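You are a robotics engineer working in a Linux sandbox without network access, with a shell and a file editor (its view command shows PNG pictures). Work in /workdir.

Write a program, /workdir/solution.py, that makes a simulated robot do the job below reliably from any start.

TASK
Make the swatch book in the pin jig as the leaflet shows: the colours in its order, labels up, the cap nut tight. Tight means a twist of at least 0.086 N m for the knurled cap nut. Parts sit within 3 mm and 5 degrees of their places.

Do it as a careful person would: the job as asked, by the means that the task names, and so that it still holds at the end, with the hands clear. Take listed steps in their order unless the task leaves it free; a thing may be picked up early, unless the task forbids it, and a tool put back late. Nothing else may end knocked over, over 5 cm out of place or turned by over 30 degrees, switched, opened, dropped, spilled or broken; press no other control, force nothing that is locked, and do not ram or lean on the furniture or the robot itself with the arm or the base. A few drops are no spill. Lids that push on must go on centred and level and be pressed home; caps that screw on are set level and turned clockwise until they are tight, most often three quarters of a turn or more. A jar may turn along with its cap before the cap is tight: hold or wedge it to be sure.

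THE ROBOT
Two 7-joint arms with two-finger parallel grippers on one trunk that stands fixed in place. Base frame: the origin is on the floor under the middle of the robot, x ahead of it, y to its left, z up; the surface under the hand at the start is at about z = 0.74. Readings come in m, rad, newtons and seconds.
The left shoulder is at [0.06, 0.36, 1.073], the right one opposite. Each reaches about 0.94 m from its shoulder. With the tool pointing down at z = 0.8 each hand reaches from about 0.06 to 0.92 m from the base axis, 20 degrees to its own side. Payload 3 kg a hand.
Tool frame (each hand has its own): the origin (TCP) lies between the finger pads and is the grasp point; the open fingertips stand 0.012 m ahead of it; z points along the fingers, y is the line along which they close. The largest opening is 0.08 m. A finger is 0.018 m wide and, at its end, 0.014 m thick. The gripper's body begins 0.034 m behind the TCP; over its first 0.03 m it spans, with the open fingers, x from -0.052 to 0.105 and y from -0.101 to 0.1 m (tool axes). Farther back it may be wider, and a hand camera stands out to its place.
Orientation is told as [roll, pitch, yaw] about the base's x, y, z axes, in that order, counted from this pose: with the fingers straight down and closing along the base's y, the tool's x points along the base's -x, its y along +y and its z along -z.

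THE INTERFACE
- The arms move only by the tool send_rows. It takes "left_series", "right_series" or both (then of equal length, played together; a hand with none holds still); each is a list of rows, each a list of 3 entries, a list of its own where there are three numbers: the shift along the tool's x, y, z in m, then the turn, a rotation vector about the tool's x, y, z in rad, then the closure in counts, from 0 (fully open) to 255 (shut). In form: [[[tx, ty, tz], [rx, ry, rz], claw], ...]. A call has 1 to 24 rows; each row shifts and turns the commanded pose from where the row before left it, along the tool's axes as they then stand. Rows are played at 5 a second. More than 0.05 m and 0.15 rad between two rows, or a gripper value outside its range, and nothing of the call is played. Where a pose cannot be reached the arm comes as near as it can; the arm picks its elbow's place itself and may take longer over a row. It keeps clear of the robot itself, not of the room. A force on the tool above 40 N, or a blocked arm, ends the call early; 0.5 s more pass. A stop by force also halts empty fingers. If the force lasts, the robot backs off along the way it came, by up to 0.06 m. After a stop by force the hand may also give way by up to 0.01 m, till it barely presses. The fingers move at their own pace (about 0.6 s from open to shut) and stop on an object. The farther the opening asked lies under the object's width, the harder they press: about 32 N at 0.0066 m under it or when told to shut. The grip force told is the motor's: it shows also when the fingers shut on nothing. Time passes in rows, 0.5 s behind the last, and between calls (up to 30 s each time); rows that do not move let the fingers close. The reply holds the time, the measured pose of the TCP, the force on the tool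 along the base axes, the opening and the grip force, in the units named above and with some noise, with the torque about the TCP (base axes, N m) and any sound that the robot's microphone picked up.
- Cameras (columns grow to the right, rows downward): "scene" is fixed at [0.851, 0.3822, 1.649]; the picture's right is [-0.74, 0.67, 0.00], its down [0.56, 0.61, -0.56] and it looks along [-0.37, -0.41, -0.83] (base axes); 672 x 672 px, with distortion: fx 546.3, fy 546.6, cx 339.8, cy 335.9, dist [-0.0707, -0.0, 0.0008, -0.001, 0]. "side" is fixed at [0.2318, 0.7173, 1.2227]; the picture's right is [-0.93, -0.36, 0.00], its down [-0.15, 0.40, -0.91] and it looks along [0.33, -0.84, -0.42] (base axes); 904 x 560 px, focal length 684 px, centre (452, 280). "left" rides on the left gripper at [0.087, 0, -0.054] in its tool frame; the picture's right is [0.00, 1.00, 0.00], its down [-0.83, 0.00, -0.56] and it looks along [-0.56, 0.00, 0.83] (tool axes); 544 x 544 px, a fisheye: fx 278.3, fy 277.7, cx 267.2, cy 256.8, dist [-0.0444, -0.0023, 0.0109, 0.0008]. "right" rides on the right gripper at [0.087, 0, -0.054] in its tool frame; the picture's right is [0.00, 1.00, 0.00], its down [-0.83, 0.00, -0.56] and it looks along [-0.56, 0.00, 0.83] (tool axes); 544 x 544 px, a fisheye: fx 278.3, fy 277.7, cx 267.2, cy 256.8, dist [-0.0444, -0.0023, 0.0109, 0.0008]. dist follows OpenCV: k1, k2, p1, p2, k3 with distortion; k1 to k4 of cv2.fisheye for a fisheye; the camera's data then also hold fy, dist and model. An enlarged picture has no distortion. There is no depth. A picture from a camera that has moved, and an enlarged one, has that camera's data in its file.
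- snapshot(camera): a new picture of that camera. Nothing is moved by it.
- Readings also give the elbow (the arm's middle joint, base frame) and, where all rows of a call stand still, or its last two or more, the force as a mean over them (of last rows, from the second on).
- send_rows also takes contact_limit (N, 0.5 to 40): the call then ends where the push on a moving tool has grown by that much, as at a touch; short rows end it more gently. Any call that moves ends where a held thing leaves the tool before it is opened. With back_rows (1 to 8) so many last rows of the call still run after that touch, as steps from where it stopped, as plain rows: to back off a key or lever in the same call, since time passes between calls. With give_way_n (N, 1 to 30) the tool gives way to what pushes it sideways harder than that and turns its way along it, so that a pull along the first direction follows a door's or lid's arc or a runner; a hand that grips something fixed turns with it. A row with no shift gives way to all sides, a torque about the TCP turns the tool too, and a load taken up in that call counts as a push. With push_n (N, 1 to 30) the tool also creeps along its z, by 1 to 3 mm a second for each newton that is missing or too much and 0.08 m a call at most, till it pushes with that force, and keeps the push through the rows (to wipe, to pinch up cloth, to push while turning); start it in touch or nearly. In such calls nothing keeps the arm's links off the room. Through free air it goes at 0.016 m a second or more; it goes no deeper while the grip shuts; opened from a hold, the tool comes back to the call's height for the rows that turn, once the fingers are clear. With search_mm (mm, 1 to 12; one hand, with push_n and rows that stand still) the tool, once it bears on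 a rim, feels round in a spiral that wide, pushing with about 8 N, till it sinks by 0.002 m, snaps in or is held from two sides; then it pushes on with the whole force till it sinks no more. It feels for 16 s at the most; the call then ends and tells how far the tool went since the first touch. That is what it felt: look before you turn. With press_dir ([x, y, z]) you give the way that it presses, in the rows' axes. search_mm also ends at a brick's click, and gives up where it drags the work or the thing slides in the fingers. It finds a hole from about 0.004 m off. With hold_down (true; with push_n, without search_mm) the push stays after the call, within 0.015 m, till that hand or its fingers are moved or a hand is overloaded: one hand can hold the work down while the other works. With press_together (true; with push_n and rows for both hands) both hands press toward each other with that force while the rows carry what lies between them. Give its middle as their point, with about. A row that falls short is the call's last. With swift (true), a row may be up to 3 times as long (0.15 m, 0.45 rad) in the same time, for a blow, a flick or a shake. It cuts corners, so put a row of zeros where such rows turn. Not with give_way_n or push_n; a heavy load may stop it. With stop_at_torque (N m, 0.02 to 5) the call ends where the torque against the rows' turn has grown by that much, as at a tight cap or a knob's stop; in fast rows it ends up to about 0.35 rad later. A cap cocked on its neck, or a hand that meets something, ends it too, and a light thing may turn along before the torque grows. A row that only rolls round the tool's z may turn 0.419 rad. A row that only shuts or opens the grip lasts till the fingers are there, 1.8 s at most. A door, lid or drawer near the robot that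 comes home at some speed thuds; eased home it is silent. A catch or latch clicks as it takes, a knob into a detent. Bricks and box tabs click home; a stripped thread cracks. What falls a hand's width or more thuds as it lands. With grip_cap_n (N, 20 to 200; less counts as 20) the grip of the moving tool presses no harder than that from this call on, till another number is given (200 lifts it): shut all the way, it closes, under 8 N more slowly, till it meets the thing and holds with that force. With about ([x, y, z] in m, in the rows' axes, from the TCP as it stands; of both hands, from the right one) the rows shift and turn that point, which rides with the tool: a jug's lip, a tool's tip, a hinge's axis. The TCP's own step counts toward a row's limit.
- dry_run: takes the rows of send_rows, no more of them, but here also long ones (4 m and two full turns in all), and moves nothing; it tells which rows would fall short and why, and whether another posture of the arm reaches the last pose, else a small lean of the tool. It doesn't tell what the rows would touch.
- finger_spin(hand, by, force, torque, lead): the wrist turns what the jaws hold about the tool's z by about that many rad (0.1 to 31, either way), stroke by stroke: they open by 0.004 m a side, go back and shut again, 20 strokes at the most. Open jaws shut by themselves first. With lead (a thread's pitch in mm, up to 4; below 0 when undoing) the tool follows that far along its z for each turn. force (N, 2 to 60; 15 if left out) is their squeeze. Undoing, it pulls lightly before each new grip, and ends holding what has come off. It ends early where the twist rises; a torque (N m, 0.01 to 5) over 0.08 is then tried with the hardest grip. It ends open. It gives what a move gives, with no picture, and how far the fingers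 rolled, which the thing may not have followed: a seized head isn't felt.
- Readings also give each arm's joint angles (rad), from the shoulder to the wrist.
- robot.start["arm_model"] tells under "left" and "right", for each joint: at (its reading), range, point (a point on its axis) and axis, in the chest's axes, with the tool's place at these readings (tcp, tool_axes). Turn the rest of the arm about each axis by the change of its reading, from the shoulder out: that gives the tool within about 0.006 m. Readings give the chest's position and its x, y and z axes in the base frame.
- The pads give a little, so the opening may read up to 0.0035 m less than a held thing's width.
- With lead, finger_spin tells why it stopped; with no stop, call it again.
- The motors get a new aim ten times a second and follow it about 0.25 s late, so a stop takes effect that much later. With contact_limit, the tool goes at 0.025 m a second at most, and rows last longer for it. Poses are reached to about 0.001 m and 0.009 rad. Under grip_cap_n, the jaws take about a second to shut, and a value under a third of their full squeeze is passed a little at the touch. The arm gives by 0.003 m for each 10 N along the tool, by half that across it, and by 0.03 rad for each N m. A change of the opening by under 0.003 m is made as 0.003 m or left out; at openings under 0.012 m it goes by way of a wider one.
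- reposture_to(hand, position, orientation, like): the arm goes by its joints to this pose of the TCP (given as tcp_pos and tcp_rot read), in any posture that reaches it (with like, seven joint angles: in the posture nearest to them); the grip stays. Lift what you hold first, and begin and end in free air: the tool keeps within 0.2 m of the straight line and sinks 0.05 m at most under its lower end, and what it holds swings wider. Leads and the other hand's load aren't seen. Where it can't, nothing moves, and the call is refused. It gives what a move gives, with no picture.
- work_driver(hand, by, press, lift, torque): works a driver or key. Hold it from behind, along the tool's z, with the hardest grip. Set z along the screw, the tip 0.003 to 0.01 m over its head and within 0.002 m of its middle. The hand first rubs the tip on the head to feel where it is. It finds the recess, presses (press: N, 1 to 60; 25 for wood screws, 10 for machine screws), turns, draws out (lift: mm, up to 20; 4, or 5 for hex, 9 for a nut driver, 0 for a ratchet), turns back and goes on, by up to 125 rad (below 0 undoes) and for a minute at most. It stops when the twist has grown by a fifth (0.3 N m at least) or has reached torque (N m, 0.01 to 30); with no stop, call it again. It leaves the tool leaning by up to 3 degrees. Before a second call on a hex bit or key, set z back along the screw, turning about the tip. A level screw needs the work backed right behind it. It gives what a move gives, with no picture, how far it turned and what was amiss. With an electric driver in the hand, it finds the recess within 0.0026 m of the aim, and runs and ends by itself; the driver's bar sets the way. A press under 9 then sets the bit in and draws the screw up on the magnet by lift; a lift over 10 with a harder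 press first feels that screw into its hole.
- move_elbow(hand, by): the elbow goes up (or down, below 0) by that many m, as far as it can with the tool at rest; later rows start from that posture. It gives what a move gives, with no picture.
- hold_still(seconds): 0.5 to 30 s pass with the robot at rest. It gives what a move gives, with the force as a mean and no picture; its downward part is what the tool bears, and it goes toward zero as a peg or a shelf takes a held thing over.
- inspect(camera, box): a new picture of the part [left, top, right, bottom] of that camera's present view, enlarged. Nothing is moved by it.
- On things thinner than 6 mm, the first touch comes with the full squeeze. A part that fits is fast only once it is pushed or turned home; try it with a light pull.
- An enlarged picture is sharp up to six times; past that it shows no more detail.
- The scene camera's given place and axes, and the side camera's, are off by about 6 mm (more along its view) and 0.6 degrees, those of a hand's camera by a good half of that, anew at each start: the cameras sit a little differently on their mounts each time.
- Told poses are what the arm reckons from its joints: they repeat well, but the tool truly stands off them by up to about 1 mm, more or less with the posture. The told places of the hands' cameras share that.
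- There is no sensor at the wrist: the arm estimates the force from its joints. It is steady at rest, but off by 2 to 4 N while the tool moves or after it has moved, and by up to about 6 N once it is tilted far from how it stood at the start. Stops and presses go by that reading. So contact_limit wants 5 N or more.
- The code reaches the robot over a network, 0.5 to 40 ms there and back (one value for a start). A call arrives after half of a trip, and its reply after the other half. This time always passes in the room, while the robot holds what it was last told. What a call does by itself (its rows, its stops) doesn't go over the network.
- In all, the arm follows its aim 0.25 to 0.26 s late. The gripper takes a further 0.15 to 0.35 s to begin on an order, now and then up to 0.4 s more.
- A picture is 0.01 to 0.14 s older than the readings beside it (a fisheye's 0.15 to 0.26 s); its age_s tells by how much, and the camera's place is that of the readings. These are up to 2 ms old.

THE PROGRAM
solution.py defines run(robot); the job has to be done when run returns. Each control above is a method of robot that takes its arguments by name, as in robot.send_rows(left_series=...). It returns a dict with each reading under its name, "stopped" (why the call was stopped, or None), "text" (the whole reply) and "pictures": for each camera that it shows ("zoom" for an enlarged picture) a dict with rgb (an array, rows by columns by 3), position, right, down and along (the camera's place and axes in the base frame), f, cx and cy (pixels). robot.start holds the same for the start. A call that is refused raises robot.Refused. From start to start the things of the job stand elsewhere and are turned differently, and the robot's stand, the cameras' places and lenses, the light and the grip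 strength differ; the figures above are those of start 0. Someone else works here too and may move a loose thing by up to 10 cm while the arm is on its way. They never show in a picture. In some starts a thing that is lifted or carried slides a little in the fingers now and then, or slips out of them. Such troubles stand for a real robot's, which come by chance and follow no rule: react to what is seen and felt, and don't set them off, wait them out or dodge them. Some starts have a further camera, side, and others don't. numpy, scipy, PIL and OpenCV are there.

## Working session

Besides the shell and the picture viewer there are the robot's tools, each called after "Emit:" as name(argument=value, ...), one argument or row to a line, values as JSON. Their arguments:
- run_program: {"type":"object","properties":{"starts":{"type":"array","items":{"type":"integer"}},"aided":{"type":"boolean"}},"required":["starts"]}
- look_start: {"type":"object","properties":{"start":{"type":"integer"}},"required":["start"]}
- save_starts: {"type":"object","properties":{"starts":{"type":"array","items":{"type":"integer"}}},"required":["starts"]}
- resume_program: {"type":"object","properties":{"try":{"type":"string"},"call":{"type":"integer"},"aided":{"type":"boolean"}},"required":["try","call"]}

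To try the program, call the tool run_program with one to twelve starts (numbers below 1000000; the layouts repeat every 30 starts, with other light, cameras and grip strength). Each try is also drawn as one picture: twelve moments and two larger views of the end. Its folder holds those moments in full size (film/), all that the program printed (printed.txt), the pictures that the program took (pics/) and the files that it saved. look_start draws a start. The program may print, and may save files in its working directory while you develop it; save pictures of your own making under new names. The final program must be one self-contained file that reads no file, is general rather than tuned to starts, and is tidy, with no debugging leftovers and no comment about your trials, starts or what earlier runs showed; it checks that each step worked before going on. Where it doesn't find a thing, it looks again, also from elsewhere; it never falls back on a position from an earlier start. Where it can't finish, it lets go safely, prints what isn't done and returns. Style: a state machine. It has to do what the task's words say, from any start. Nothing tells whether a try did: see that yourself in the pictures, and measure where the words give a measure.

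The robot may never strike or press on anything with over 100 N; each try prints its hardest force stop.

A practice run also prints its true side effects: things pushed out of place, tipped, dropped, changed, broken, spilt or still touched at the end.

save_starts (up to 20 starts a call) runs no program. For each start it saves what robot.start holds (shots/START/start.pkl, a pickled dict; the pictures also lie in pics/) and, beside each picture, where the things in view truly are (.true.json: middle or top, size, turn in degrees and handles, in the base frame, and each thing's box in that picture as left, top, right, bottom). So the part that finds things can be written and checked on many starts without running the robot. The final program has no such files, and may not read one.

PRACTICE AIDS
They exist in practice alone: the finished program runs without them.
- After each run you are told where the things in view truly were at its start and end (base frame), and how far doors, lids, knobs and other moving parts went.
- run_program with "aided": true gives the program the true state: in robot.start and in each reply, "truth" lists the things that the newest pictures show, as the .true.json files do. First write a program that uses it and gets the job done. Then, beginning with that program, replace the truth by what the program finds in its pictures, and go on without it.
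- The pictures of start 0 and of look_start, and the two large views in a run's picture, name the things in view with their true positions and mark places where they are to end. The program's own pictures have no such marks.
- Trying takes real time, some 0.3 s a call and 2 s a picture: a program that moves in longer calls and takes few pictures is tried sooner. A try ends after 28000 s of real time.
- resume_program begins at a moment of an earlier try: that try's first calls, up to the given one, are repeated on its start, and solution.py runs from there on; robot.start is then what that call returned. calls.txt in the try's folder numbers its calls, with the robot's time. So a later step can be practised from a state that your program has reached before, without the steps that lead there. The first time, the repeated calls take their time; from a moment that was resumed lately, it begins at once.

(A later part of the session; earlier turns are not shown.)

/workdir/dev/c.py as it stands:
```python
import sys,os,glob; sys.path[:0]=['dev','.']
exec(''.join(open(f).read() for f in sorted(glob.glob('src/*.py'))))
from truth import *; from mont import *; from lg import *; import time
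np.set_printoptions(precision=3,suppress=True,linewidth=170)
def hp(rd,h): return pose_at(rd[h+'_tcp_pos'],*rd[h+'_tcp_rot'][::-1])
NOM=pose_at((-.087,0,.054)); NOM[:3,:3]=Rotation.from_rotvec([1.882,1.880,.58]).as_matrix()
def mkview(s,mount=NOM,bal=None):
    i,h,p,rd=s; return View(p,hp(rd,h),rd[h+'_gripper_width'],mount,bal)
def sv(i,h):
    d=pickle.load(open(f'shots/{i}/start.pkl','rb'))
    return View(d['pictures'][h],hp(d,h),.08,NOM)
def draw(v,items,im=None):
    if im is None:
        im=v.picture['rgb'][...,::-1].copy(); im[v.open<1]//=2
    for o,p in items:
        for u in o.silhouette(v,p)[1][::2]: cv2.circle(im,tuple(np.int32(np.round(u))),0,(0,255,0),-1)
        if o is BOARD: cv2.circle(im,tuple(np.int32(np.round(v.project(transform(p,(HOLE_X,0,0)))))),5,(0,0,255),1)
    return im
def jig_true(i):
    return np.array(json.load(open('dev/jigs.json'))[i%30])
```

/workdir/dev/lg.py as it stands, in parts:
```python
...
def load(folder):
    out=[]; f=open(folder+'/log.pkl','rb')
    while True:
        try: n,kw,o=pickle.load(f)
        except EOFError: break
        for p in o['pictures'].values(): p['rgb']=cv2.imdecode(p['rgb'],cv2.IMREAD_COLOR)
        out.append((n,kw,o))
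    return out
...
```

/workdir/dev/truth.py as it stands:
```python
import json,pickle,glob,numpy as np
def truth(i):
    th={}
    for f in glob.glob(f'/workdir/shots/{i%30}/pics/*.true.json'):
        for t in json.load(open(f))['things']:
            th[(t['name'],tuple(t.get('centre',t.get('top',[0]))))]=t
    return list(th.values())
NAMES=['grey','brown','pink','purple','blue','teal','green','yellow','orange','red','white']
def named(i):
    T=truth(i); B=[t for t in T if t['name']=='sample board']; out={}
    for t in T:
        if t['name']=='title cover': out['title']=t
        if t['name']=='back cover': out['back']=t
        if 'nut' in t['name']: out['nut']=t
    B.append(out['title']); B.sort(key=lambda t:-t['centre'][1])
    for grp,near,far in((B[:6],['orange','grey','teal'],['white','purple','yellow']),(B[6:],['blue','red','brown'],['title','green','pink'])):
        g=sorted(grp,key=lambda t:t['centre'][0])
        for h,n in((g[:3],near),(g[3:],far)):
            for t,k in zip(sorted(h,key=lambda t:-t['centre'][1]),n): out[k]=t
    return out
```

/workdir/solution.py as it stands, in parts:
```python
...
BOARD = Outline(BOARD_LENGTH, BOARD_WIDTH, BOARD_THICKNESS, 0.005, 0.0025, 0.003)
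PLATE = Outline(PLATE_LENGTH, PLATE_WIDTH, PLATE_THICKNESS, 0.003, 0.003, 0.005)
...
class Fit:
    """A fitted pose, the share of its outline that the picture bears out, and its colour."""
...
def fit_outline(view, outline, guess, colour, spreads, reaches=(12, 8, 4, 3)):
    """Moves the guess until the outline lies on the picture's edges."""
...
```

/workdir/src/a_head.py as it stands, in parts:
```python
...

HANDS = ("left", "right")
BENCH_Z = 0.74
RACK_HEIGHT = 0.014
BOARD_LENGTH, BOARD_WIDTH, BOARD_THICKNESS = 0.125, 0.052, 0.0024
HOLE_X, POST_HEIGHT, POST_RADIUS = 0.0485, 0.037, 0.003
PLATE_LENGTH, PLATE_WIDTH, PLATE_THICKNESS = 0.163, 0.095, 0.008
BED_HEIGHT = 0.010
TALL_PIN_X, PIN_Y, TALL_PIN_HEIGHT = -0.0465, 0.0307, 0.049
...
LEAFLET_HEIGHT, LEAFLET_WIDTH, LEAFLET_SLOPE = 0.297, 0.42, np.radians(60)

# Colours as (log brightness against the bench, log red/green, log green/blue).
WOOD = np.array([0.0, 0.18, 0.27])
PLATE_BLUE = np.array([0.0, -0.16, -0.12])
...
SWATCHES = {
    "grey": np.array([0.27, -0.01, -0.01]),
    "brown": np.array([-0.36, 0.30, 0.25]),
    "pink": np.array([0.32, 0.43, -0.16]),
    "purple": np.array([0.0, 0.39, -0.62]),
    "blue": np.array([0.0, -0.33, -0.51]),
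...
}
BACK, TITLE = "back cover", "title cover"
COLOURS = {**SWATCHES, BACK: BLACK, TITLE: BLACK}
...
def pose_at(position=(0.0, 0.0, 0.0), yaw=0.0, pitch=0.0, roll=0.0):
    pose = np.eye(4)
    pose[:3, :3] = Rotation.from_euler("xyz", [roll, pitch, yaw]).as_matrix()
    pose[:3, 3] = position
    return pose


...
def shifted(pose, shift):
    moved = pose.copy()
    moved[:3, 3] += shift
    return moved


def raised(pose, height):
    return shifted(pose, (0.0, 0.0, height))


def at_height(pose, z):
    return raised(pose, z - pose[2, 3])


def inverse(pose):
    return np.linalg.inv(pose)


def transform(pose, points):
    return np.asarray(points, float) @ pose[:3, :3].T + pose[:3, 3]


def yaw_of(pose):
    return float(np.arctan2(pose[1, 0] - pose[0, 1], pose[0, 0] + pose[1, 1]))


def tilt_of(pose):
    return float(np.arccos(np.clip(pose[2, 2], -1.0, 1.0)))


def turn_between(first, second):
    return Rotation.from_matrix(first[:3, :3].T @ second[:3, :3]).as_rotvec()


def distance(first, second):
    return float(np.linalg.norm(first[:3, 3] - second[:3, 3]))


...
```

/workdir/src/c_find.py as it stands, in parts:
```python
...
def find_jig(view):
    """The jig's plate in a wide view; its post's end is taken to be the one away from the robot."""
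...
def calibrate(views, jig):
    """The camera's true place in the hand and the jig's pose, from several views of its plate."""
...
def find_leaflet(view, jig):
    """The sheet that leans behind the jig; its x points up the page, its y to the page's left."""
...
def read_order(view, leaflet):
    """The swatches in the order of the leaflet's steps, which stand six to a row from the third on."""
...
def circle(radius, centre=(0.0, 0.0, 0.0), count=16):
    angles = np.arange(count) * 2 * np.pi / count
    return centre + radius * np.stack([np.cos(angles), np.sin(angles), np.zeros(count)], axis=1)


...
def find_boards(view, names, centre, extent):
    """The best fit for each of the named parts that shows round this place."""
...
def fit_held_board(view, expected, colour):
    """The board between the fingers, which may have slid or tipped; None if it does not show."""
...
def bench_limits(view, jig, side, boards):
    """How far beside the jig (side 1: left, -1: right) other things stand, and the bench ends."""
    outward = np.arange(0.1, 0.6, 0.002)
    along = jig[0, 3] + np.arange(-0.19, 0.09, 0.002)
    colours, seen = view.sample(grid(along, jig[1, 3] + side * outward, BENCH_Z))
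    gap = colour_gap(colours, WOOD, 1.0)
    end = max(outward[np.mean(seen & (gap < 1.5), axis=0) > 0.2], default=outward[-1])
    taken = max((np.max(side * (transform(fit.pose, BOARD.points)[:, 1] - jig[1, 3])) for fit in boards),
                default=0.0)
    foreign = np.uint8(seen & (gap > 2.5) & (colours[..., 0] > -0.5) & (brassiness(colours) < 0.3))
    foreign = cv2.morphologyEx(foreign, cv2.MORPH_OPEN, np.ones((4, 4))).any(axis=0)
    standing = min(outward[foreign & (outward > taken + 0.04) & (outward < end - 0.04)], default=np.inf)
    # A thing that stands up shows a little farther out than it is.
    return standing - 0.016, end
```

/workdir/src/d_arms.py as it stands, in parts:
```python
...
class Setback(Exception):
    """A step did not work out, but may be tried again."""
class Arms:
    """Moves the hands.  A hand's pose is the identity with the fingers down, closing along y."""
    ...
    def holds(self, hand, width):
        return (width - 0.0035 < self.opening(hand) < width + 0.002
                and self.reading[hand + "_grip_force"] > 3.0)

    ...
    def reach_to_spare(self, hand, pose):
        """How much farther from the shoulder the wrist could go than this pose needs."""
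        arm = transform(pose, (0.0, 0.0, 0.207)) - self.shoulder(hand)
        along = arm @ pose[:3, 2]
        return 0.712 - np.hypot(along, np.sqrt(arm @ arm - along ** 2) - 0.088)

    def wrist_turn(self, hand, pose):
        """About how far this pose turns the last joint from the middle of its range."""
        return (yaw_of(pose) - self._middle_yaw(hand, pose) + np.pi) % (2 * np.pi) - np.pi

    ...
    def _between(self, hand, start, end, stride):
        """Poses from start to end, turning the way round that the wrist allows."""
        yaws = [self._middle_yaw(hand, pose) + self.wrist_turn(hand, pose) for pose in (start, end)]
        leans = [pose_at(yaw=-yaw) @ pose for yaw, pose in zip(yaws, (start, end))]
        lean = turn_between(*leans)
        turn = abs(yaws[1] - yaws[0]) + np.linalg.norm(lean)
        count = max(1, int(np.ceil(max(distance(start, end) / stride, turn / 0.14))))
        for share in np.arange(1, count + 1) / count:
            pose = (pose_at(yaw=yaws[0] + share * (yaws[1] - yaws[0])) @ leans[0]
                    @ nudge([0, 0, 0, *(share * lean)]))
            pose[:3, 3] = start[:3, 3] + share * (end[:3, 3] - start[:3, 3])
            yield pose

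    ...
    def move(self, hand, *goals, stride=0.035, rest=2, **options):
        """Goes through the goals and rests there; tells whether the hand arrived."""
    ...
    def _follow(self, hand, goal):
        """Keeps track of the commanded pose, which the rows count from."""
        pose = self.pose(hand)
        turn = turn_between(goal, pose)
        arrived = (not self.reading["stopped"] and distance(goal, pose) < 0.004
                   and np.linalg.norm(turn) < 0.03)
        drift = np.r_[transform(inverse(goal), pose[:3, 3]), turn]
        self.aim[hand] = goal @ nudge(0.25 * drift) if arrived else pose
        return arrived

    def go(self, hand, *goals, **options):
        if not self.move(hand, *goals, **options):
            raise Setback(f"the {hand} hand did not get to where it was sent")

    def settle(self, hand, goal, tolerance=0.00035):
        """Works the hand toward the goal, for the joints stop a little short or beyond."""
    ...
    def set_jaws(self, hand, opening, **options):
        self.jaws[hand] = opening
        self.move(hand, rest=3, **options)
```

```bash
cd /workdir && sed -i 's/return standing - 0.016, end/return standing - 0.02, end/' src/c_find.py && cat > src/e_room.py <<'EOF'


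# ---------------------------------------------------------------- the room

def block(xs, ys, zs, pitch=0.012):
    axes = [np.linspace(low, high, int((high - low) / pitch) + 2) for low, high in (xs, ys, zs)]
    return np.array(list(itertools.product(*axes)))


class Room:
    """Boxes round what the gripper's body, its camera and the wrist must keep clear of."""

    HAND = np.vstack([block((-0.04, 0.052), (-0.101, 0.101), (0.034, 0.1)),
                      block((-0.11, -0.04), (-0.035, 0.035), (0.034, 0.1)),
                      *(circle(0.07, (0.0, 0.0, z)) for z in np.arange(0.12, 0.3, 0.03))])

    def __init__(self):
        self.boxes = {}

    def add(self, name, pose, xs, ys, zs):
        self.boxes[name] = (inverse(pose), *np.transpose([xs, ys, zs]))

    def gap(self, points, names=None):
        gaps = [np.inf]
        for name, (to_box, low, high) in self.boxes.items():
            if names is None or name in names:
                local = transform(to_box, points)
                gaps.append(np.maximum(low - local, local - high).max(axis=-1).min())
        return min(gaps)

    def clearance(self, hand_pose):
        return self.gap(transform(hand_pose, self.HAND))
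EOF
cat > src/f_job.py <<'EOF'


# ---------------------------------------------------------------- the job

class Job:
    """The state machine: each state is a method that returns the next state."""

    def __init__(self, robot):
        self.robot = robot
        self.arms = Arms(robot)
        self.room = Room()
        self.jigs = {}
        self.todo = [BACK, *SWATCHES, TITLE, NUT]
        self.layers = 0
        self.sighted = {}
        self.rests = []
        self.hand = "right"
        self.parked = set()
        self.held = None
        self.setbacks = 0
        self.looks = 0

    def run(self):
        state = self.locate_jig
        while state is not None:
            try:
                state = state()
            except (Setback, self.robot.Refused) as trouble:
                print(f"{self.part}: {trouble}")
                self.setbacks += 1
                state = self.recover if self.setbacks <= MOST_SETBACKS else self.give_up

    # ------------------------------------------------------------ helpers

    @property
    def part(self):
        return self.todo[0]

    @property
    def jig(self):
        """The jig as the working hand reckons it."""
        return self.jigs[self.hand]

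    def seat(self, hand):
        """Where the next board is to lie."""
        return raised(self.jigs[hand], BED_HEIGHT + (self.layers + 1) * BOARD_THICKNESS)

    def hands_for(self, pose):
        return HANDS if pose[1, 3] > self.jig[1, 3] + 0.03 else HANDS[::-1]

    def can_reach(self, hand, pose):
        return self.arms.reach_to_spare(hand, pose) > 0.012 and abs(self.arms.wrist_turn(hand, pose)) < 2.6

    def can_work(self, hand, pose):
        return (all(self.can_reach(hand, raised(pose, up)) for up in (0.0, 0.08))
                and all(self.room.clearance(raised(pose, up)) > 0.006 for up in (0.0, 0.04, 0.08)))

    def route(self, hand, goal):
        """Waypoints up, over the free middle of the bench, where the hand turns, and down."""
        start = self.arms.aim[hand]
        x, y, z = self.jigs[hand][:3, 3]
        ends = [at_height(pose, max(pose[2, 3], z + 0.09)) for pose in (start, goal)]
        if np.linalg.norm(turn_between(start, goal)) < 0.2 and distance(*ends) < 0.03:
            return [at_height(goal, max(start[2, 3], goal[2, 3])), goal]
        inner = [pose.copy() for pose in ends]
        for pose in inner:
            pose[:2, 3] = np.clip(pose[:2, 3], (x - 0.3, y - 0.25), (x + 0.04, y + 0.25))
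        return [ends[0], *inner, ends[1], goal]

    def park(self, hand):
        if hand not in self.parked:
            x, y, z = self.jigs[hand][:3, 3]
            goal = pose_at((min(x - 0.08, 0.45), y + SIDE[hand] * 0.31, z + 0.26))
            self.arms.go(hand, *self.route(hand, goal), stride=0.045, rest=0)
            self.parked.add(hand)

    def travel(self, hand, goal, **options):
        """Takes this hand to the goal, once the other is out of the way."""
        self.park(HANDS[hand == "left"])
        self.parked.discard(hand)
        self.hand = hand
        self.arms.go(hand, *self.route(hand, goal), **options)

    def leaning_to_reach(self, hand, pose):
        poses = [pose @ pose_at(pitch=lean) for lean in LEANS]
        return next((pose for pose in poses if self.can_reach(hand, pose)), poses[-1])

    def survey(self, hand, place):
        """Looks down on the bench from high over a place beside the jig, noting the loose boards."""
        self.travel(hand, self.leaning_to_reach(hand, pose_at(self.jigs[hand][:3, 3] + (*place, 0.22))))
        view = self.arms.view(hand)
        loose = [part for part in self.todo if part != NUT]
        self.sighted.update(find_boards(view, loose, view.hand_pose[:2, 3], 0.28))
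        return view

    def look_at_jig(self, hand):
        over = self.jigs[hand] @ pose_at((GRIP_X, 0.0, 0.09))
        self.travel(hand, self.leaning_to_reach(hand, over))
        view = self.arms.view(hand)
        fit = fit_outline(view, PLATE, self.jig, PLATE_BLUE, (0.003, 0.003, 0.001, 0.001, 0.001, 0.02), (8, 4, 3))
        if fit.support > 0.6:
            self.jigs[hand] = pose_at((*fit.pose[:2, 3], self.jig[2, 3]), yaw_of(fit.pose))
        return view

    def grips(self, pose):
        """The hands and their poses in the part's frame that could take it, the best first."""
        if self.part == BACK:
            point, turns = (HOLE_X, 0.0, 0.024), np.radians([0, 20, -20, 40, -40, 60, -60, 90, -90])
        else:
            point, turns = (GRIP_X, 0.0, 0.0045), [0.0]
        return [(hand, pose_at(point, turn, lean))
                for turn, hand, lean in itertools.product(turns, self.hands_for(pose), LEANS)]

    def plan_grip(self, pose):
        return next(((hand, grip) for hand, grip in self.grips(pose)
                     if self.can_work(hand, pose @ grip) and self.can_reach(hand, self.seat(hand) @ grip)), None)

    # ------------------------------------------------------------ getting to know the bench

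    def locate_jig(self):
        for hand, shift in itertools.product(HANDS, ((0, 0, 0), (0.08, 0, 0.03), (-0.12, 0, 0.03))):
            self.arms.go(hand, shifted(self.arms.aim[hand], shift))
            fit = find_jig(self.arms.view(hand))
            if fit is not None:
                rough = pose_at((*fit.pose[:2, 3], BENCH_Z + PLATE_THICKNESS), yaw_of(fit.pose))
                self.jigs = dict.fromkeys(HANDS, rough)
                return self.calibrate_cameras
        raise Setback("the jig was not found")

    def calibrate_cameras(self):
        for hand in HANDS:
            side, views = SIDE[hand], []
            for yaw in (0.9 * side, -1.3 * side, 0.0):
                self.travel(hand, self.jigs[hand] @ pose_at((0.0, 0.0, 0.1 + 0.01 * self.setbacks), yaw, -0.1))
                views.append(self.arms.view(hand))
            result = calibrate(views, self.jig)
            if result is None:
                raise Setback(f"the {hand} camera's views of the jig do not agree")
            self.arms.mount[hand], self.jigs[hand] = result
            self.arms.balance[hand] = np.mean([view.balance for view in views], axis=0)
            self.look_at_jig(hand)
            view = self.survey(hand, (-0.05, 0.25 * side))
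            standing, end = bench_limits(view, self.jig, side, self.sighted.values())
            frame = pose_at((*self.jig[:2, 3], BENCH_Z), np.pi / 2 * side)
            self.room.add(f"things at the {hand}", frame, (min(standing, 1.0), 2.0), (-1.0, 1.0), (0.0, 1.0))
            self.room.add(f"beyond the {hand} end", frame, (end, 2.0), (-1.0, 1.0), (0.22, 1.0))
        self.room.add("racks", self.jig, (-1.0, 1.0), (-1.0, 1.0), (-1.0, 0.008))
        self.room.add("jig", self.jig, (-0.065, 0.065), (-0.035, 0.035), (-1.0, TALL_PIN_HEIGHT))
        return self.read_leaflet

    def read_leaflet(self):
        for x, y in ((0.05, -0.03), (0.02, 0.05), (0.08, -0.1)):
            self.travel("right", pose_at(self.jig[:3, 3] + (x, y, 0.34), pitch=-0.35))
            view = self.arms.view("right")
            leaflet = find_leaflet(view, self.jig)
            order = read_order(view, leaflet) if leaflet else None
            if order:
                self.room.add("leaflet", leaflet.pose, (-0.2, LEAFLET_HEIGHT / 2),
                              (-LEAFLET_WIDTH / 2, LEAFLET_WIDTH / 2), (-0.3, 0.0))
                self.todo = [BACK, *order, TITLE, NUT]
                print("The leaflet's order:", ", ".join(order))
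                return self.next_part
        raise Setback("the leaflet could not be read")

    # ------------------------------------------------------------ covers and swatches

    def next_part(self):
        self.setbacks = self.looks = 0
        if self.part == NUT:
            return self.search_nut
        return self.approach if self.part in self.sighted else self.search

    def search(self):
        last = self.sighted.pop(self.part, None)
        near = np.zeros(2) if last is None else last.pose[:2, 3] - self.jig[:2, 3]
        for place in sorted(LOOKOUTS, key=lambda place: np.linalg.norm(place - near)):
            self.survey("left" if place[1] > 0 else "right", place)
            if self.part in self.sighted:
                return self.approach
        raise Setback("it was not found")

    def approach(self):
        """Looks at the part from close above, until it lies where the hand expects it."""
        self.looks += 1
        if self.looks > 8:
            raise Setback("it does not stay where it was seen")
        before = self.sighted[self.part].pose
        plan = self.plan_grip(before)
        if plan is None:
            return self.slide
        hand, grip = plan
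        self.arms.jaws[hand] = 0.04 if self.part == BACK else 0.068
        self.travel(hand, raised(before @ grip, 0.07))
        fit = find_boards(self.arms.view(hand), [self.part], before[:2, 3], 0.18).get(self.part)
        if fit is None:
            return self.search
        self.sighted[self.part] = fit
        unmoved = distance(before, fit.pose) < 0.015 and abs(turn_between(before, fit.pose)[2]) < 0.15
        self.grip = grip
        return self.pick if unmoved else self.approach

    def slide(self):
        """Draws a board that the hand has no room to grip toward the jig, with the fingertips on it."""
        pose = self.sighted[self.part].pose
        hand = self.hands_for(pose)[0]
        side = SIDE[hand]
        self.arms.jaws[hand] = 0.05
        touch = pose_at((0.0, -0.008 * side, 0.012 + 0.003), np.pi / 2 * side)
        self.travel(hand, raised(levelled(pose) @ touch, 0.07))
        fit = find_boards(self.arms.view(hand), [self.part], pose[:2, 3], 0.18).get(self.part)
        if fit is None:
            return self.search
        self.sighted[self.part] = fit
        if distance(pose, fit.pose) > 0.015:
            return self.approach
        pose = levelled(fit.pose)
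        steps = [-side * way * pose[:3, 1] for way in np.arange(0.0, 0.12, 0.004)]
        step = next((step for step in steps if self.plan_grip(shifted(pose, step))), None)
        if step is None:
            raise Setback("there is no room to grip it")
        step = step - side * 0.012 * pose[:3, 1]
        self.arms.go(hand, pose @ touch, stride=0.015, rest=0)
        self.arms.move(hand, rest=6, push_n=7)
        self.arms.move(hand, shifted(self.arms.aim[hand], step), stride=0.005, push_n=7)
        self.arms.go(hand, raised(self.arms.aim[hand], 0.03), stride=0.01, rest=0)
        fit.pose = shifted(pose, step)
        return self.approach

    def pick(self):
        hand, arms, fit = self.hand, self.arms, self.sighted[self.part]
        pose = fit.pose if tilt_of(fit.pose) > 0.03 else levelled(fit.pose)
        goal = pose @ self.grip
        arms.go(hand, raised(goal, 0.03 if self.part == BACK else 0.016), stride=0.02, rest=1)
        arms.move(hand, goal, stride=0.003, rest=1, contact_limit=7)
        width = 2 * POST_RADIUS if self.part == BACK else BOARD_WIDTH
        arms.set_jaws(hand, max(0.0, width - 0.006), grip_cap_n=30 if self.part == BACK else 20)
        if not arms.holds(hand, width):
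            raise Setback("the fingers missed it")
        self.held = inverse(arms.pose(hand)) @ pose
        arms.go(hand, raised(arms.aim[hand], 0.02), stride=0.007, rest=0)
        return self.align

    def see_held(self):
        """Finds anew how the board lies in the hand; tells how far its hole has moved."""
        hand = self.hand
        if not self.arms.holds(hand, 2 * POST_RADIUS if self.part == BACK else BOARD_WIDTH):
            self.held = None
            raise Setback("it slipped out of the fingers")
        view = self.arms.view(hand)
        fit = fit_held_board(view, self.held, self.sighted[self.part].colour)
        if fit is None:
            raise Setback("it does not show between the fingers")
        before, self.held = self.held, inverse(view.hand_pose) @ fit.pose
        return np.linalg.norm(transform(self.held, BOARD.points) - transform(before, BOARD.points), axis=1).max()

    def holding_at(self, height):
        """The hand's pose that has the held board's underside this high over the jig's plate."""
        return raised(self.jig, height + BOARD_THICKNESS) @ inverse(self.held)

    def align(self):
        self.travel(self.hand, self.holding_at(TALL_PIN_HEIGHT + 0.012), stride=0.03)
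        self.see_held()
        return self.lower

    def lower(self):
        hand, arms = self.hand, self.arms
        over = self.holding_at(TALL_PIN_HEIGHT + 0.003)
        arms.go(hand, over, stride=0.005, rest=1)
        arms.settle(hand, over)
        arms.go(hand, raised(arms.aim[hand], -0.009), stride=0.002, contact_limit=8)
        if self.see_held() > 0.004:
            arms.go(hand, raised(over, 0.01), stride=0.004)
            raise Setback("it caught on the post or a pin")
        floor = BED_HEIGHT + self.layers * BOARD_THICKNESS
        arms.move(hand, self.holding_at(floor + 0.0015), stride=0.003, rest=1, contact_limit=8)
        arms.set_jaws(hand, 0.03 if self.part == BACK else 0.066)
        self.held = None
        arms.go(hand, raised(arms.aim[hand], 0.02), stride=0.01, rest=0)
        return self.check

    def check(self):
        view = self.look_at_jig(self.hand)
        seat = self.seat(self.hand)
        fit = fit_outline(view, BOARD, seat, self.sighted[self.part].colour,
                          (0.003, 0.003, 0.003, 0.03, 0.03, 0.03), (10, 6, 4, 3))
        miss = np.abs(transform(inverse(seat) @ fit.pose, BOARD.points) - BOARD.points).max(axis=0)
        if fit.support < 0.6 or miss[:2].max() > 0.0028 or miss[2] > 0.004:
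            self.sighted[self.part] = fit
            raise Setback("it does not lie flat in the jig")
        self.sighted.pop(self.todo.pop(0))
        self.layers += 1
        return self.next_part

    def search_nut(self):
        for place in LOOKOUTS:
            view = self.survey("left" if place[1] > 0 else "right", place)
            break
        return None

    def recover(self):
        return None

    def give_up(self):
        return None


def run(robot):
    Job(robot).run()
EOF
python - <<'EOF'
s=open('/workdir/src/a_head.py').read()
s=s.replace('''HANDS = ("left", "right")
''','''HANDS = ("left", "right")
SIDE = {"left": 1, "right": -1}
''')
s=s.replace('''BACK, TITLE = "back cover", "title cover"''','''BACK, TITLE, NUT = "back cover", "title cover", "cap nut"''')
s=s.replace('''
# Colours as''','''
GRIP_X = 0.019
LEANS = (0.0, -0.07, -0.14, -0.22)
LOOKOUTS = np.array([(-0.05, -0.27), (-0.05, 0.25), (-0.05, 0.0), (0.06, -0.22), (0.06, 0.18),
                     (-0.13, -0.15), (-0.13, 0.15)])
MOST_SETBACKS = 6

# Colours as''')
s=s.replace('''def turn_between(''','''def levelled(pose):
    return pose_at(pose[:3, 3], yaw_of(pose))


def turn_between(''')
open('/workdir/src/a_head.py','w').write(s)
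s=open('/workdir/src/d_arms.py').read()
s=s.replace('''        count = max(1, int(np.ceil(max(distance(start, end) / stride, turn / 0.14))))
        for share in np.arange(1, count + 1) / count:''','''        count = int(np.ceil(max(distance(start, end) / stride, turn / 0.14) - 1e-6))
        for share in np.linspace(0.0, 1.0, count + 1)[1:]:''')
s=s.replace('''        arrived = (not self.reading["stopped"] and distance(goal, pose) < 0.004
                   and np.linalg.norm(turn) < 0.03)''','''        arrived = (not self.reading["stopped"] and distance(goal, pose) < 0.004
                   and np.linalg.norm(turn) < 0.04)''')
open('/workdir/src/d_arms.py','w').write(s)
EOF
cat > dev/tail.py <<'EOF'


# ---- development only
import pickle as _pk, time as _tm
np.set_printoptions(precision=3,suppress=True,linewidth=200)
def _P(p): return f"{np.round(p[:3,3]*1000,1).tolist()} rpy{np.round(np.degrees(Rotation.from_matrix(p[:3,:3]).as_euler('xyz')),1).tolist()}"
class _Rec:
    def __init__(s,robot):
        s._r=robot; s.start=robot.start; s.Refused=robot.Refused; s._f=open('log.pkl','wb'); s._n=0; s._t=open('trace.txt','w')
        s._put('start',{},robot.start)
    def _note(s,t): s._t.write('  # '+t+'\n'); s._t.flush()
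    def _put(s,name,kw,o):
        o=dict(o); o['pictures']={c:{k:(cv2.imencode('.png',v)[1] if k=='rgb' else v) for k,v in p.items()} for c,p in (o.get('pictures') or {}).items()}
        _pk.dump((name,kw,o),s._f); s._f.flush()
        ex=[l for l in o['text'].split('\n') if not l.startswith(('t:','left_','right_','chest','taken')) and 'joints allow' not in l]
        h=kw.get('hand') or kw.get('camera') or ('left' if 'left_series' in kw else 'right')
        line=f"{s._n} {name[:4]} {h[0]} { {k:v for k,v in kw.items() if 'series' not in k and k not in('camera','hand')} or ''}"
        if 't' in o and h in HANDS: line+=f" t={o['t']} p={np.round(np.array(o[h+'_tcp_pos'])*1000,1).tolist()} r={o[h+'_tcp_rot']} w={o[h+'_gripper_width']} g={o[h+'_grip_force']} F={o[h+'_ft_force']} q={np.round(o[h+'_joint angles'],1).tolist()}".replace(', ',',')
        s._t.write(line+(f' !! {ex}' if ex else '')+'\n'); s._t.flush(); s._n+=1
    def __getattr__(s,name):
        def f(**kw):
            o=getattr(s._r,name)(**kw); s._put(name,kw,o); return o
        return f
def _spy(R):
    G=globals()
    def wrap(n,fmt):
        f=G[n]
        def g(*a,**k):
            r=f(*a,**k)
            try: t=fmt(r,*a)
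            except Exception as e: t=repr(e)
            if t: R._note(n+' '+t)
            return r
        G[n]=g
    F=lambda f:f"{_P(f.pose)} s={f.support:.2f} c={f.colour}"
    wrap('find_boards',lambda r,v,names,*a:' '.join(f"{n} {F(f)} rel={getattr(f,'rel',[0])[0]:.2f} ev={getattr(f,'evidence','')}" for n,f in r.items()) if len(names)==1 else str({n:round(f.support,2) for n,f in r.items()}))
    wrap('fit_held_board',lambda r,v,*a:'None' if r is None else f"{_P(inverse(v.hand_pose)@r.pose)} s={r.support:.2f}")
    import sys
    wrap('fit_outline',lambda r,v,o,g,*a:f"{sys._getframe(2).f_code.co_name} d={_P(inverse(g)@r.pose)} s={r.support:.2f}" if 'self' in sys._getframe(2).f_locals else '')
    wrap('bench_limits',lambda r,*a:str(np.array(r)))
    wrap('find_nuts',lambda r,*a:str(np.round(np.array(r)*1000,1).tolist()))
    wrap('calibrate',lambda r,*a:'None' if r is None else _P(r[0])+' '+_P(r[1]))
def _state(job):
    return {k:v for k,v in job.__dict__.items() if k not in('robot','arms','room','sighted') and not callable(v)},{k:v for k,v in job.arms.__dict__.items() if k not in('robot','reading')},job.room.boxes,{n:f.__dict__ for n,f in job.sighted.items()}
_RESUME=None
def run(robot):
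    R=_Rec(robot); _spy(R)
    if _RESUME:
        import base64
        name,(j,a,b,sg)=_pk.loads(base64.b64decode(_RESUME))
        job=Job.__new__(Job); job.__dict__.update(j); job.robot=R; job.arms=Arms.__new__(Arms); job.arms.__dict__.update(a); job.arms.robot=R; job.arms.reading=robot.start
        if 'left_tcp_pos' not in robot.start: job.arms.reading=R.hold_still(seconds=.5)
        job.room=Room(); job.room.boxes=b; job.sighted={}
        for n,d in sg.items(): job.sighted[n]=Fit.__new__(Fit); job.sighted[n].__dict__.update(d)
    else: job=Job(R); name='locate_jig'
    sf=open('states.pkl','wb'); depth=[0]
    def wrap(n):
        f=getattr(job,n)
        def g():
            if not depth[0]: R._note(f'== {n} {job.todo[:1]}'); _pk.dump((R._n-1,n,_state(job)),sf); sf.flush()
            depth[0]+=1
            try: return f()
            except Setback as e: R._note(f'SETBACK {e}'); raise
            finally: depth[0]-=1
        setattr(job,n,g)
    import inspect as _i
    for n,f in list(Job.__dict__.items()):
        if _i.isfunction(f) and f.__code__.co_argcount==1 and n!='run': wrap(n)
    if '_patch' in globals(): _patch(job,R)
    if _RESUME: job.locate_jig=getattr(job,name)
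    job.run()
EOF
cat > build.py <<'EOF'
"""build.py [final] | [run_folder call [state]] [+patch.py]"""
import sys,glob,pickle,base64
a=[x for x in sys.argv[1:] if not x.startswith('+')]; patch=[x[1:] for x in sys.argv[1:] if x.startswith('+')]
s=''.join(open(f).read() for f in sorted(glob.glob('src/*.py')))
if a==['final']: s=''.join(l for l in s.splitlines(True) if '#DEV' not in l)
else:
    t=open('dev/tail.py').read()
    if a:
        f=open(glob.glob(f'runs/{a[0]}*')[0]+'/states.pkl','rb')
        while True:
            n,name,st=pickle.load(f)
            if n==int(a[1]): break
        t=t.replace('_RESUME=None','_RESUME='+repr(base64.b64encode(pickle.dumps((a[2] if len(a)>2 else name,st)))))
    s+=t+''.join(open(p).read() for p in patch)
open('solution.py','w').write(s); compile(s,'s','exec')
EOF
python build.py
```

```text
(no output)
```

Emit:
run_program(
  starts=[0],
  aided=true,
)

```text
start 0: the program ran to its end; ended at 330 s after 219 calls; force stops 0; side effects: none; picture: runs/009_start0/film.png
truly, at the start (base frame, m): back cover middle [0.51, -0.211, 0.775], turned 39.0 degrees; sample board middle [0.514, 0.159, 0.755], turned -87.0 degrees; sample board middle [0.54, -0.417, 0.755], turned -87.0 degrees; sample board middle [0.696, -0.409, 0.755], turned -89.0 degrees; sample board middle [0.67, 0.167, 0.755], turned -86.0 degrees; sample board middle [0.532, -0.253, 0.755], turned -88.0 degrees; sample board middle [0.518, 0.077, 0.755], turned -88.0 degrees; sample board middle [0.692, -0.327, 0.755], turned -86.0 degrees; sample board middle [0.674, 0.085, 0.755], turned -88.0 degrees; sample board middle [0.51, 0.241, 0.755], turned -87.0 degrees; sample board middle [0.536, -0.335, 0.755], turned -87.0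 degrees; sample board middle [0.665, 0.249, 0.755], turned -88.0 degrees; title cover middle [0.688, -0.245, 0.755], turned -87.0 degrees; knurled cap nut middle [0.44, -0.323, 0.746], turned 71.0 degrees; stitcher flywheel middle [0.59, -0.588, 1.195], turned to -0.0 degrees (shut 0.0, open 360.0); stitcher driver middle [0.484, -0.686, 1.034], slid to -0.0 (shut 0.0, open 0.028)
truly, at the end (base frame, m): back cover middle [0.628, -0.07, 0.778], turned -90.0 degrees; sample board middle [0.628, -0.07, 0.762], turned -90.0 degrees; sample board middle [0.628, -0.069, 0.764], turned -90.0 degrees; sample board middle [0.628, -0.07, 0.766], turned -89.0 degrees; sample board middle [0.628, -0.07, 0.769], turned -90.0 degrees; sample board middle [0.628, -0.07, 0.771], turned -90.0 degrees; sample board middle [0.628, -0.069, 0.774], turned -90.0 degrees; sample board middle [0.628, -0.07, 0.776], turned -90.0 degrees; sample board middle [0.629, -0.07, 0.779], turned -89.0 degrees; sample board middle [0.513, 0.212, 0.755], turned -86.0 degrees; sample board middle [0.536, -0.335, 0.755], turned -87.0 degrees; sample board middle [0.665, 0.249, 0.755], turned -88.0 degrees; title cover middle [0.688, -0.245, 0.755], turned -87.0 degrees; knurled cap nut middle [0.44, -0.323, 0.746], turned 71.0 degrees; drying rack middle [0.592, 0.163, 0.747], turned -87.0 degrees; punched section middle [0.495, 0.38, 0.829], turned -90.0 degrees
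truly, parts that move: stitcher flywheel turns from 0 (shut) to 360 (open) degrees: -0 at the start, -0 to -0 on the way, -0 at the end; stitcher driver slides from 0 (shut) to 28 (open) mm: -0 at the start, -0 to -0 on the way, -0 at the end
The leaflet's order: grey, brown, pink, purple, blue, teal, green, yellow, orange, red, white
orange: the left hand did not get to where it was sent
```

```bash
cd /workdir; grep -n "calibrate \|bench_lim" runs/009_start0/trace.txt | cut -c1-200; awk '/== next_part..grey/,/== next_part..brown/' runs/009_start0/trace.txt | cut -c1-230; sed -n "/== next_part ..grey/,/== next_part ..brown/p" runs/009_start0/trace.txt | cut -c1-230; tail -22 runs/009_start0/trace.txt | cut -c1-330; grep "fit_held\|fit_outline" runs/009_start0/trace.txt | cut -c5-120
```

```text
13:  # calibrate [-87.3, 0.9, 50.9] rpy[145.5, -0.4, 89.9] [628.8, -70.1, 748.0] rpy[0.0, -0.0, 0.0]
20:  # bench_limits [0.398 0.572]
28:  # calibrate [-85.6, 0.7, 53.0] rpy[146.1, 0.2, 89.9] [628.0, -70.4, 748.0] rpy[-0.0, -0.0, -0.2]
35:  # bench_limits [ inf 0.45]
  # == next_part ['grey']
  # == approach ['grey']
43 send r  t=71.8 p=[449.2,-381.0,1008.3] r=[0.005,0.005,0.0] w=0.0302 g=0.0 F=[-0.9,-0.7,-0.8] q=[-0.1,-0.4,0.0,2.7,0.0,0.9,-0.1]
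44 send l  t=74.5 p=[533.6,159.7,831.1] r=[-0.012,0.005,0.052] w=0.068 g=0.0 F=[-2.9,0.5,-1.4] q=[0.2,0.3,0.2,2.3,-0.1,0.5,0.5]
45 snap l 
  # find_boards grey [514.9, 158.8, 757.1] rpy[0.1, 0.3, 2.9] s=1.00 c=[ 0.08  -0.027 -0.028] rel=0.22 ev=[ 0.    0.    1.12 -0.08]
  # == pick ['grey']
46 send l  t=76.1 p=[533.6,160.2,777.3] r=[0.0,-0.003,0.053] w=0.068 g=0.1 F=[-1.3,0.6,-1.7] q=[0.3,0.5,0.1,2.3,-0.1,0.3,0.6]
47 send l {'contact_limit': 7} t=78.0 p=[533.6,159.8,761.7] r=[0.0,-0.003,0.053] w=0.068 g=0.0 F=[-1.3,0.4,0.2] q=[0.3,0.5,0.1,2.3,-0.2,0.3,0.6]
48 send l {'grip_cap_n': 20} t=80.3 p=[533.6,159.7,761.4] r=[0.0,-0.003,0.053] w=0.0513 g=18.6 F=[-1.8,-0.4,0.3] q=[0.3,0.5,0.1,2.3,-0.2,0.3,0.6]
49 send l  t=81.5 p=[533.3,160.4,781.0] r=[0.0,-0.003,0.053] w=0.0513 g=18.7 F=[-0.1,-1.0,-0.3] q=[0.3,0.5,0.1,2.3,-0.1,0.4,0.6]
  # == align ['grey']
50 send l  t=84.8 p=[647.9,-70.2,815.7] r=[0.0,-0.002,0.004] w=0.0513 g=19.0 F=[-0.9,-0.4,0.4] q=[0.5,0.9,0.1,1.4,-0.2,0.9,0.7]
51 snap l 
  # fit_held_board [-19.0, -0.0, -4.6] rpy[0.2, 0.2, -0.1] s=0.96
  # == lower ['grey']
52 send l  t=86.0 p=[647.9,-70.1,806.8] r=[0.0,-0.002,0.005] w=0.0513 g=18.7 F=[-3.4,0.7,0.0] q=[0.5,0.9,0.1,1.4,-0.2,0.8,0.7]
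53 send l {'contact_limit': 8} t=87.9 p=[648.0,-69.8,798.1] r=[0.0,-0.002,0.005] w=0.0513 g=19.1 F=[-0.7,0.1,0.7] q=[0.5,0.9,0.1,1.4,-0.2,0.8,0.7]
54 snap l 
  # fit_held_board [-19.0, 0.0, -4.7] rpy[0.0, 0.3, -0.0] s=0.98
55 send l {'contact_limit': 8} t=90.8 p=[647.8,-70.2,773.0] r=[0.002,-0.002,0.004] w=0.0513 g=18.6 F=[-0.8,2.5,0.8] q=[0.5,1.0,0.1,1.4,-0.2,0.8,0.7] !! ["stopped in row 11 (left hand): the force on the tool changed by as much as w
56 send l  t=92.2 p=[647.8,-70.2,772.9] r=[0.002,-0.002,0.004] w=0.0664 g=0.1 F=[-0.8,2.6,0.3] q=[0.5,1.0,0.1,1.4,-0.2,0.8,0.7]
57 send l  t=93.1 p=[648.0,-70.1,793.0] r=[0.002,-0.002,0.004] w=0.0664 g=0.0 F=[-0.7,0.4,-2.0] q=[0.5,0.9,0.1,1.4,-0.2,0.8,0.7]
  # == check ['grey']
58 send l  t=94.4 p=[647.9,-70.6,838.3] r=[0.002,-0.002,0.004] w=0.0664 g=0.0 F=[-1.1,-0.1,-1.1] q=[0.5,0.8,0.1,1.4,-0.1,0.9,0.7]
59 snap l 
  # fit_outline look_at_jig d=[0.0, 0.3, 0.4] rpy[0.0, -0.0, -0.1] s=0.86
  # fit_outline check d=[0.6, -0.1, 1.3] rpy[3.2, -0.8, 0.3] s=0.94
  # == next_part ['brown']
208 snap l 
  # fit_held_board [-19.1, 0.0, -3.7] rpy[0.2, -0.1, -0.1] s=1.00
209 send l {'contact_limit': 8} t=315.0 p=[648.6,-70.4,790.0] r=[-0.002,0.0,0.004] w=0.051 g=18.8 F=[-1.1,-1.2,-2.0] q=[0.6,0.9,0.1,1.4,-0.1,0.8,0.7] !! ["stopped in row 6 (left hand): the force on the tool changed by as much as was asked; the commanded pose now lies on the row's line, as far along as the tool got"]
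210 send l  t=316.3 p=[648.6,-70.4,790.0] r=[-0.002,0.0,0.004] w=0.0662 g=0.1 F=[-0.9,-1.2,-2.4] q=[0.6,0.9,0.1,1.4,-0.1,0.8,0.7]
211 send l  t=317.2 p=[648.4,-70.2,809.6] r=[-0.002,0.0,0.004] w=0.0662 g=0.0 F=[-0.6,0.4,-0.3] q=[0.6,0.9,0.1,1.4,-0.1,0.9,0.7]
  # == check ['yellow']
212 send l  t=318.3 p=[648.3,-69.8,838.0] r=[-0.002,0.0,0.004] w=0.0662 g=0.1 F=[-1.3,-0.2,0.7] q=[0.6,0.8,0.1,1.4,-0.1,0.9,0.7]
213 snap l 
  # fit_outline look_at_jig d=[0.0, 0.2, 0.5] rpy[0.0, -0.0, -0.1] s=0.76
  # fit_outline check d=[0.8, 0.1, 1.2] rpy[0.0, 0.3, 0.5] s=0.98
  # == next_part ['orange']
  # == approach ['orange']
  # == slide ['orange']
214 send l  t=323.0 p=[511.5,233.4,840.4] r=[0.0,-0.002,1.626] w=0.0502 g=0.2 F=[-0.9,0.8,-0.6] q=[0.6,0.2,-0.3,2.5,0.2,0.4,1.8]
215 snap l 
  # find_boards orange [510.5, 240.9, 756.9] rpy[-0.4, -0.2, 3.3] s=1.00 c=[-0.036  0.594  0.708] rel=-0.03 ev=[ 0.    0.    1.62 -0.02]
216 send l  t=324.7 p=[511.5,233.0,771.2] r=[0.0,-0.002,1.625] w=0.0502 g=0.0 F=[-1.7,0.7,-0.1] q=[0.5,0.4,-0.2,2.5,0.3,0.3,1.7]
217 send l {'push_n': 7} t=326.5 p=[511.8,232.9,769.0] r=[-0.002,0.0,1.627] w=0.0497 g=0.1 F=[-4.9,1.1,5.9] q=[0.5,0.4,-0.2,2.5,0.3,0.3,1.7]
218 send l {'push_n': 7} t=329.0 p=[513.7,196.8,769.2] r=[-0.002,-0.002,1.627] w=0.0502 g=0.0 F=[-2.1,2.9,8.4] q=[0.6,0.5,-0.2,2.4,0.3,0.3,1.8]
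219 send l  t=330.1 p=[512.8,197.0,796.0] r=[0.0,-0.002,1.627] w=0.0502 g=0.1 F=[-0.1,0.3,0.5] q=[0.6,0.4,-0.2,2.4,0.2,0.3,1.8]
  # SETBACK the left hand did not get to where it was sent
  # == recover ['orange']
fit_outline look_at_jig d=[-0.0, -0.1, 0.3] rpy[-0.0, -0.0, 0.1] s=0.89
fit_outline look_at_jig d=[-0.7, 0.0, 0.3] rpy[-0.0, -0.0, 0.0] s=0.89
fit_held_board [-48.7, 0.0, -23.6] rpy[-0.1, -0.6, 0.4] s=0.90
fit_held_board [-48.7, 0.1, -23.8] rpy[-0.5, -0.4, 0.3] s=0.93
fit_outline look_at_jig d=[0.4, -0.1, 0.1] rpy[-0.0, -0.0, 0.0] s=0.86
fit_outline check d=[-0.4, 0.0, 0.4] rpy[-0.4, 0.1, -0.4] s=0.90
fit_held_board [-19.0, -0.0, -4.6] rpy[0.2, 0.2, -0.1] s=0.96
fit_held_board [-19.0, 0.0, -4.7] rpy[0.0, 0.3, -0.0] s=0.98
fit_outline look_at_jig d=[0.0, 0.3, 0.4] rpy[0.0, -0.0, -0.1] s=0.86
fit_outline check d=[0.6, -0.1, 1.3] rpy[3.2, -0.8, 0.3] s=0.94
fit_held_board [-18.6, 0.4, -5.0] rpy[0.3, -0.1, -0.1] s=0.97
fit_held_board [-18.6, 0.5, -5.2] rpy[0.1, -0.2, -0.2] s=0.97
fit_outline look_at_jig d=[-0.2, 0.3, 0.5] rpy[-0.0, -0.0, -0.0] s=0.78
fit_outline check d=[0.8, -0.4, 0.9] rpy[-0.4, -0.0, -0.2] s=0.95
fit_held_board [-19.2, 0.5, -4.8] rpy[-0.6, -0.3, -0.2] s=0.98
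fit_held_board [-19.2, 0.0, -4.7] rpy[1.8, -0.4, -0.2] s=0.97
fit_outline look_at_jig d=[-0.1, -0.3, 0.2] rpy[-0.0, -0.0, -0.0] s=0.76
fit_outline check d=[0.1, 0.4, 1.0] rpy[-0.5, 0.1, 1.0] s=0.98
fit_held_board [-19.3, -0.0, -5.0] rpy[0.3, -0.3, -0.0] s=0.99
fit_held_board [-19.3, 0.0, -5.0] rpy[-0.1, -0.2, -0.0] s=0.96
fit_outline look_at_jig d=[0.3, -0.3, 0.3] rpy[-0.0, -0.0, -0.0] s=0.75
fit_outline check d=[-0.6, 0.2, 1.1] rpy[0.1, -0.3, 0.1] s=0.97
fit_held_board [-19.3, 0.4, -4.8] rpy[-0.4, -0.2, -0.0] s=1.00
fit_held_board [-19.3, 0.3, -4.6] rpy[-0.2, 0.1, -0.1] s=0.98
fit_outline look_at_jig d=[0.1, 0.1, 0.1] rpy[-0.0, -0.0, 0.0] s=0.78
fit_outline check d=[-0.2, -0.3, 0.9] rpy[-0.4, -0.1, -0.2] s=0.95
fit_held_board [-19.6, 0.1, -5.1] rpy[-0.1, 0.0, -0.3] s=1.00
fit_held_board [-19.7, 0.1, -5.0] rpy[-0.2, 0.1, -0.3] s=0.98
fit_outline look_at_jig d=[-0.3, -0.1, 0.8] rpy[-0.0, -0.0, 0.1] s=0.76
fit_outline check d=[0.7, -0.3, 1.4] rpy[-0.2, 0.1, -0.1] s=0.96
fit_held_board [-20.5, 0.5, -4.7] rpy[-0.8, -0.1, -0.2] s=1.00
fit_held_board [-20.5, 0.4, -4.6] rpy[-0.6, 0.0, -0.2] s=0.97
fit_outline look_at_jig d=[0.0, 0.4, 0.4] rpy[0.0, -0.0, 0.0] s=0.76
fit_outline check d=[0.1, 0.3, 1.0] rpy[-0.4, 0.2, 0.5] s=0.89
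fit_held_board [-19.1, 0.1, -3.7] rpy[0.0, -0.0, -0.2] s=1.00
fit_held_board [-19.1, 0.0, -3.7] rpy[0.2, -0.1, -0.1] s=1.00
fit_outline look_at_jig d=[0.0, 0.2, 0.5] rpy[0.0, -0.0, -0.1] s=0.76
fit_outline check d=[0.8, 0.1, 1.2] rpy[0.0, 0.3, 0.5] s=0.98
```

```bash
cd /workdir && grep "contact_limit': 8" runs/009_start0/trace.txt | sed 's/r=.*g=/g=/; s/q=[^!]*//' | cut -c1-130 | awk 'NR%2==0'; python - <<'EOF'
import sys; sys.path[:0]=['dev','.']
from c import *
L=load('runs/009_start0')
for i in (54,59,208,213):
    print(i,[(t['name'][:4],t['centre'],t.get('tilt'),t.get('foot_top_z')) for t in L[i][2]['truth'] if 'centre' in t and abs(t['centre'][1]+.07)<.02][-2:])
print({k:v for k,v in L[215][2]['truth'][-1].items()}, [t['name'] for t in L[215][2]['truth']])
EOF
```

```text
38 send r {'contact_limit': 8} t=65.0 p=[676.3,-71.0,785.7] g=32.2 F=[-0.4,-0.8,0.5] 
55 send l {'contact_limit': 8} t=90.8 p=[647.8,-70.2,773.0] g=18.6 F=[-0.8,2.5,0.8] !! ["stopped in row 11 (left hand): the force 
89 send r {'contact_limit': 8} t=150.7 p=[646.9,-70.7,775.3] g=18.6 F=[-3.0,-1.2,-0.1] !! ["stopped in row 10 (right hand): the fo
111 send r {'contact_limit': 8} t=179.9 p=[646.8,-69.9,778.0] g=19.8 F=[-0.9,-2.8,0.8] !! ["stopped in row 10 (right hand): the fo
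128 send l {'contact_limit': 8} t=204.2 p=[648.1,-70.5,797.4] g=19.0 F=[-2.5,0.2,1.0] !! ["stopped in row 3 (left hand): the force
149 send r {'contact_limit': 8} t=231.1 p=[646.6,-70.8,795.8] g=18.9 F=[-2.8,-0.4,-0.8] !! ["stopped in row 4 (right hand): the fo
171 send l {'contact_limit': 8} t=259.9 p=[649.0,-70.5,784.8] g=18.8 F=[-2.3,3.1,5.1] 
192 send r {'contact_limit': 8} t=289.6 p=[647.9,-70.5,786.5] g=18.8 F=[-2.8,0.9,6.6] 
209 send l {'contact_limit': 8} t=315.0 p=[648.6,-70.4,790.0] g=18.8 F=[-1.1,-1.2,-2.0] !! ["stopped in row 6 (left hand): the for
54 [('back', [0.627, -0.07, 0.778], 0, [0.758, 0.797]), ('samp', [0.628, -0.07, 0.792], 0, [0.79, 0.793])]
59 [('back', [0.628, -0.069, 0.778], 0, [0.758, 0.797]), ('samp', [0.628, -0.07, 0.762], 0, [0.76, 0.763])]
208 [('samp', [0.628, -0.07, 0.776], 0, [0.775, 0.778]), ('samp', [0.628, -0.07, 0.791], 0, [0.79, 0.793])]
213 [('samp', [0.628, -0.07, 0.776], 0, [0.775, 0.778]), ('samp', [0.629, -0.07, 0.779], 0, [0.778, 0.78])]
{'name': 'punched section', 'centre': [0.495, 0.38, 0.829], 'size': [0.105, 0.148, 0.002], 'yaw': -90.0, 'tilt': 80, 'foot_top_z': [0.756, 0.902]} ['back cover', 'sample board', 'sample board', 'sample board', 'sample board', 'sample board', 'sample board', 'sample board', 'sample board', 'sample board', 'sample board', 'sample board', 'title cover', 'knurled cap nut', 'drying rack', 'punched section']
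```

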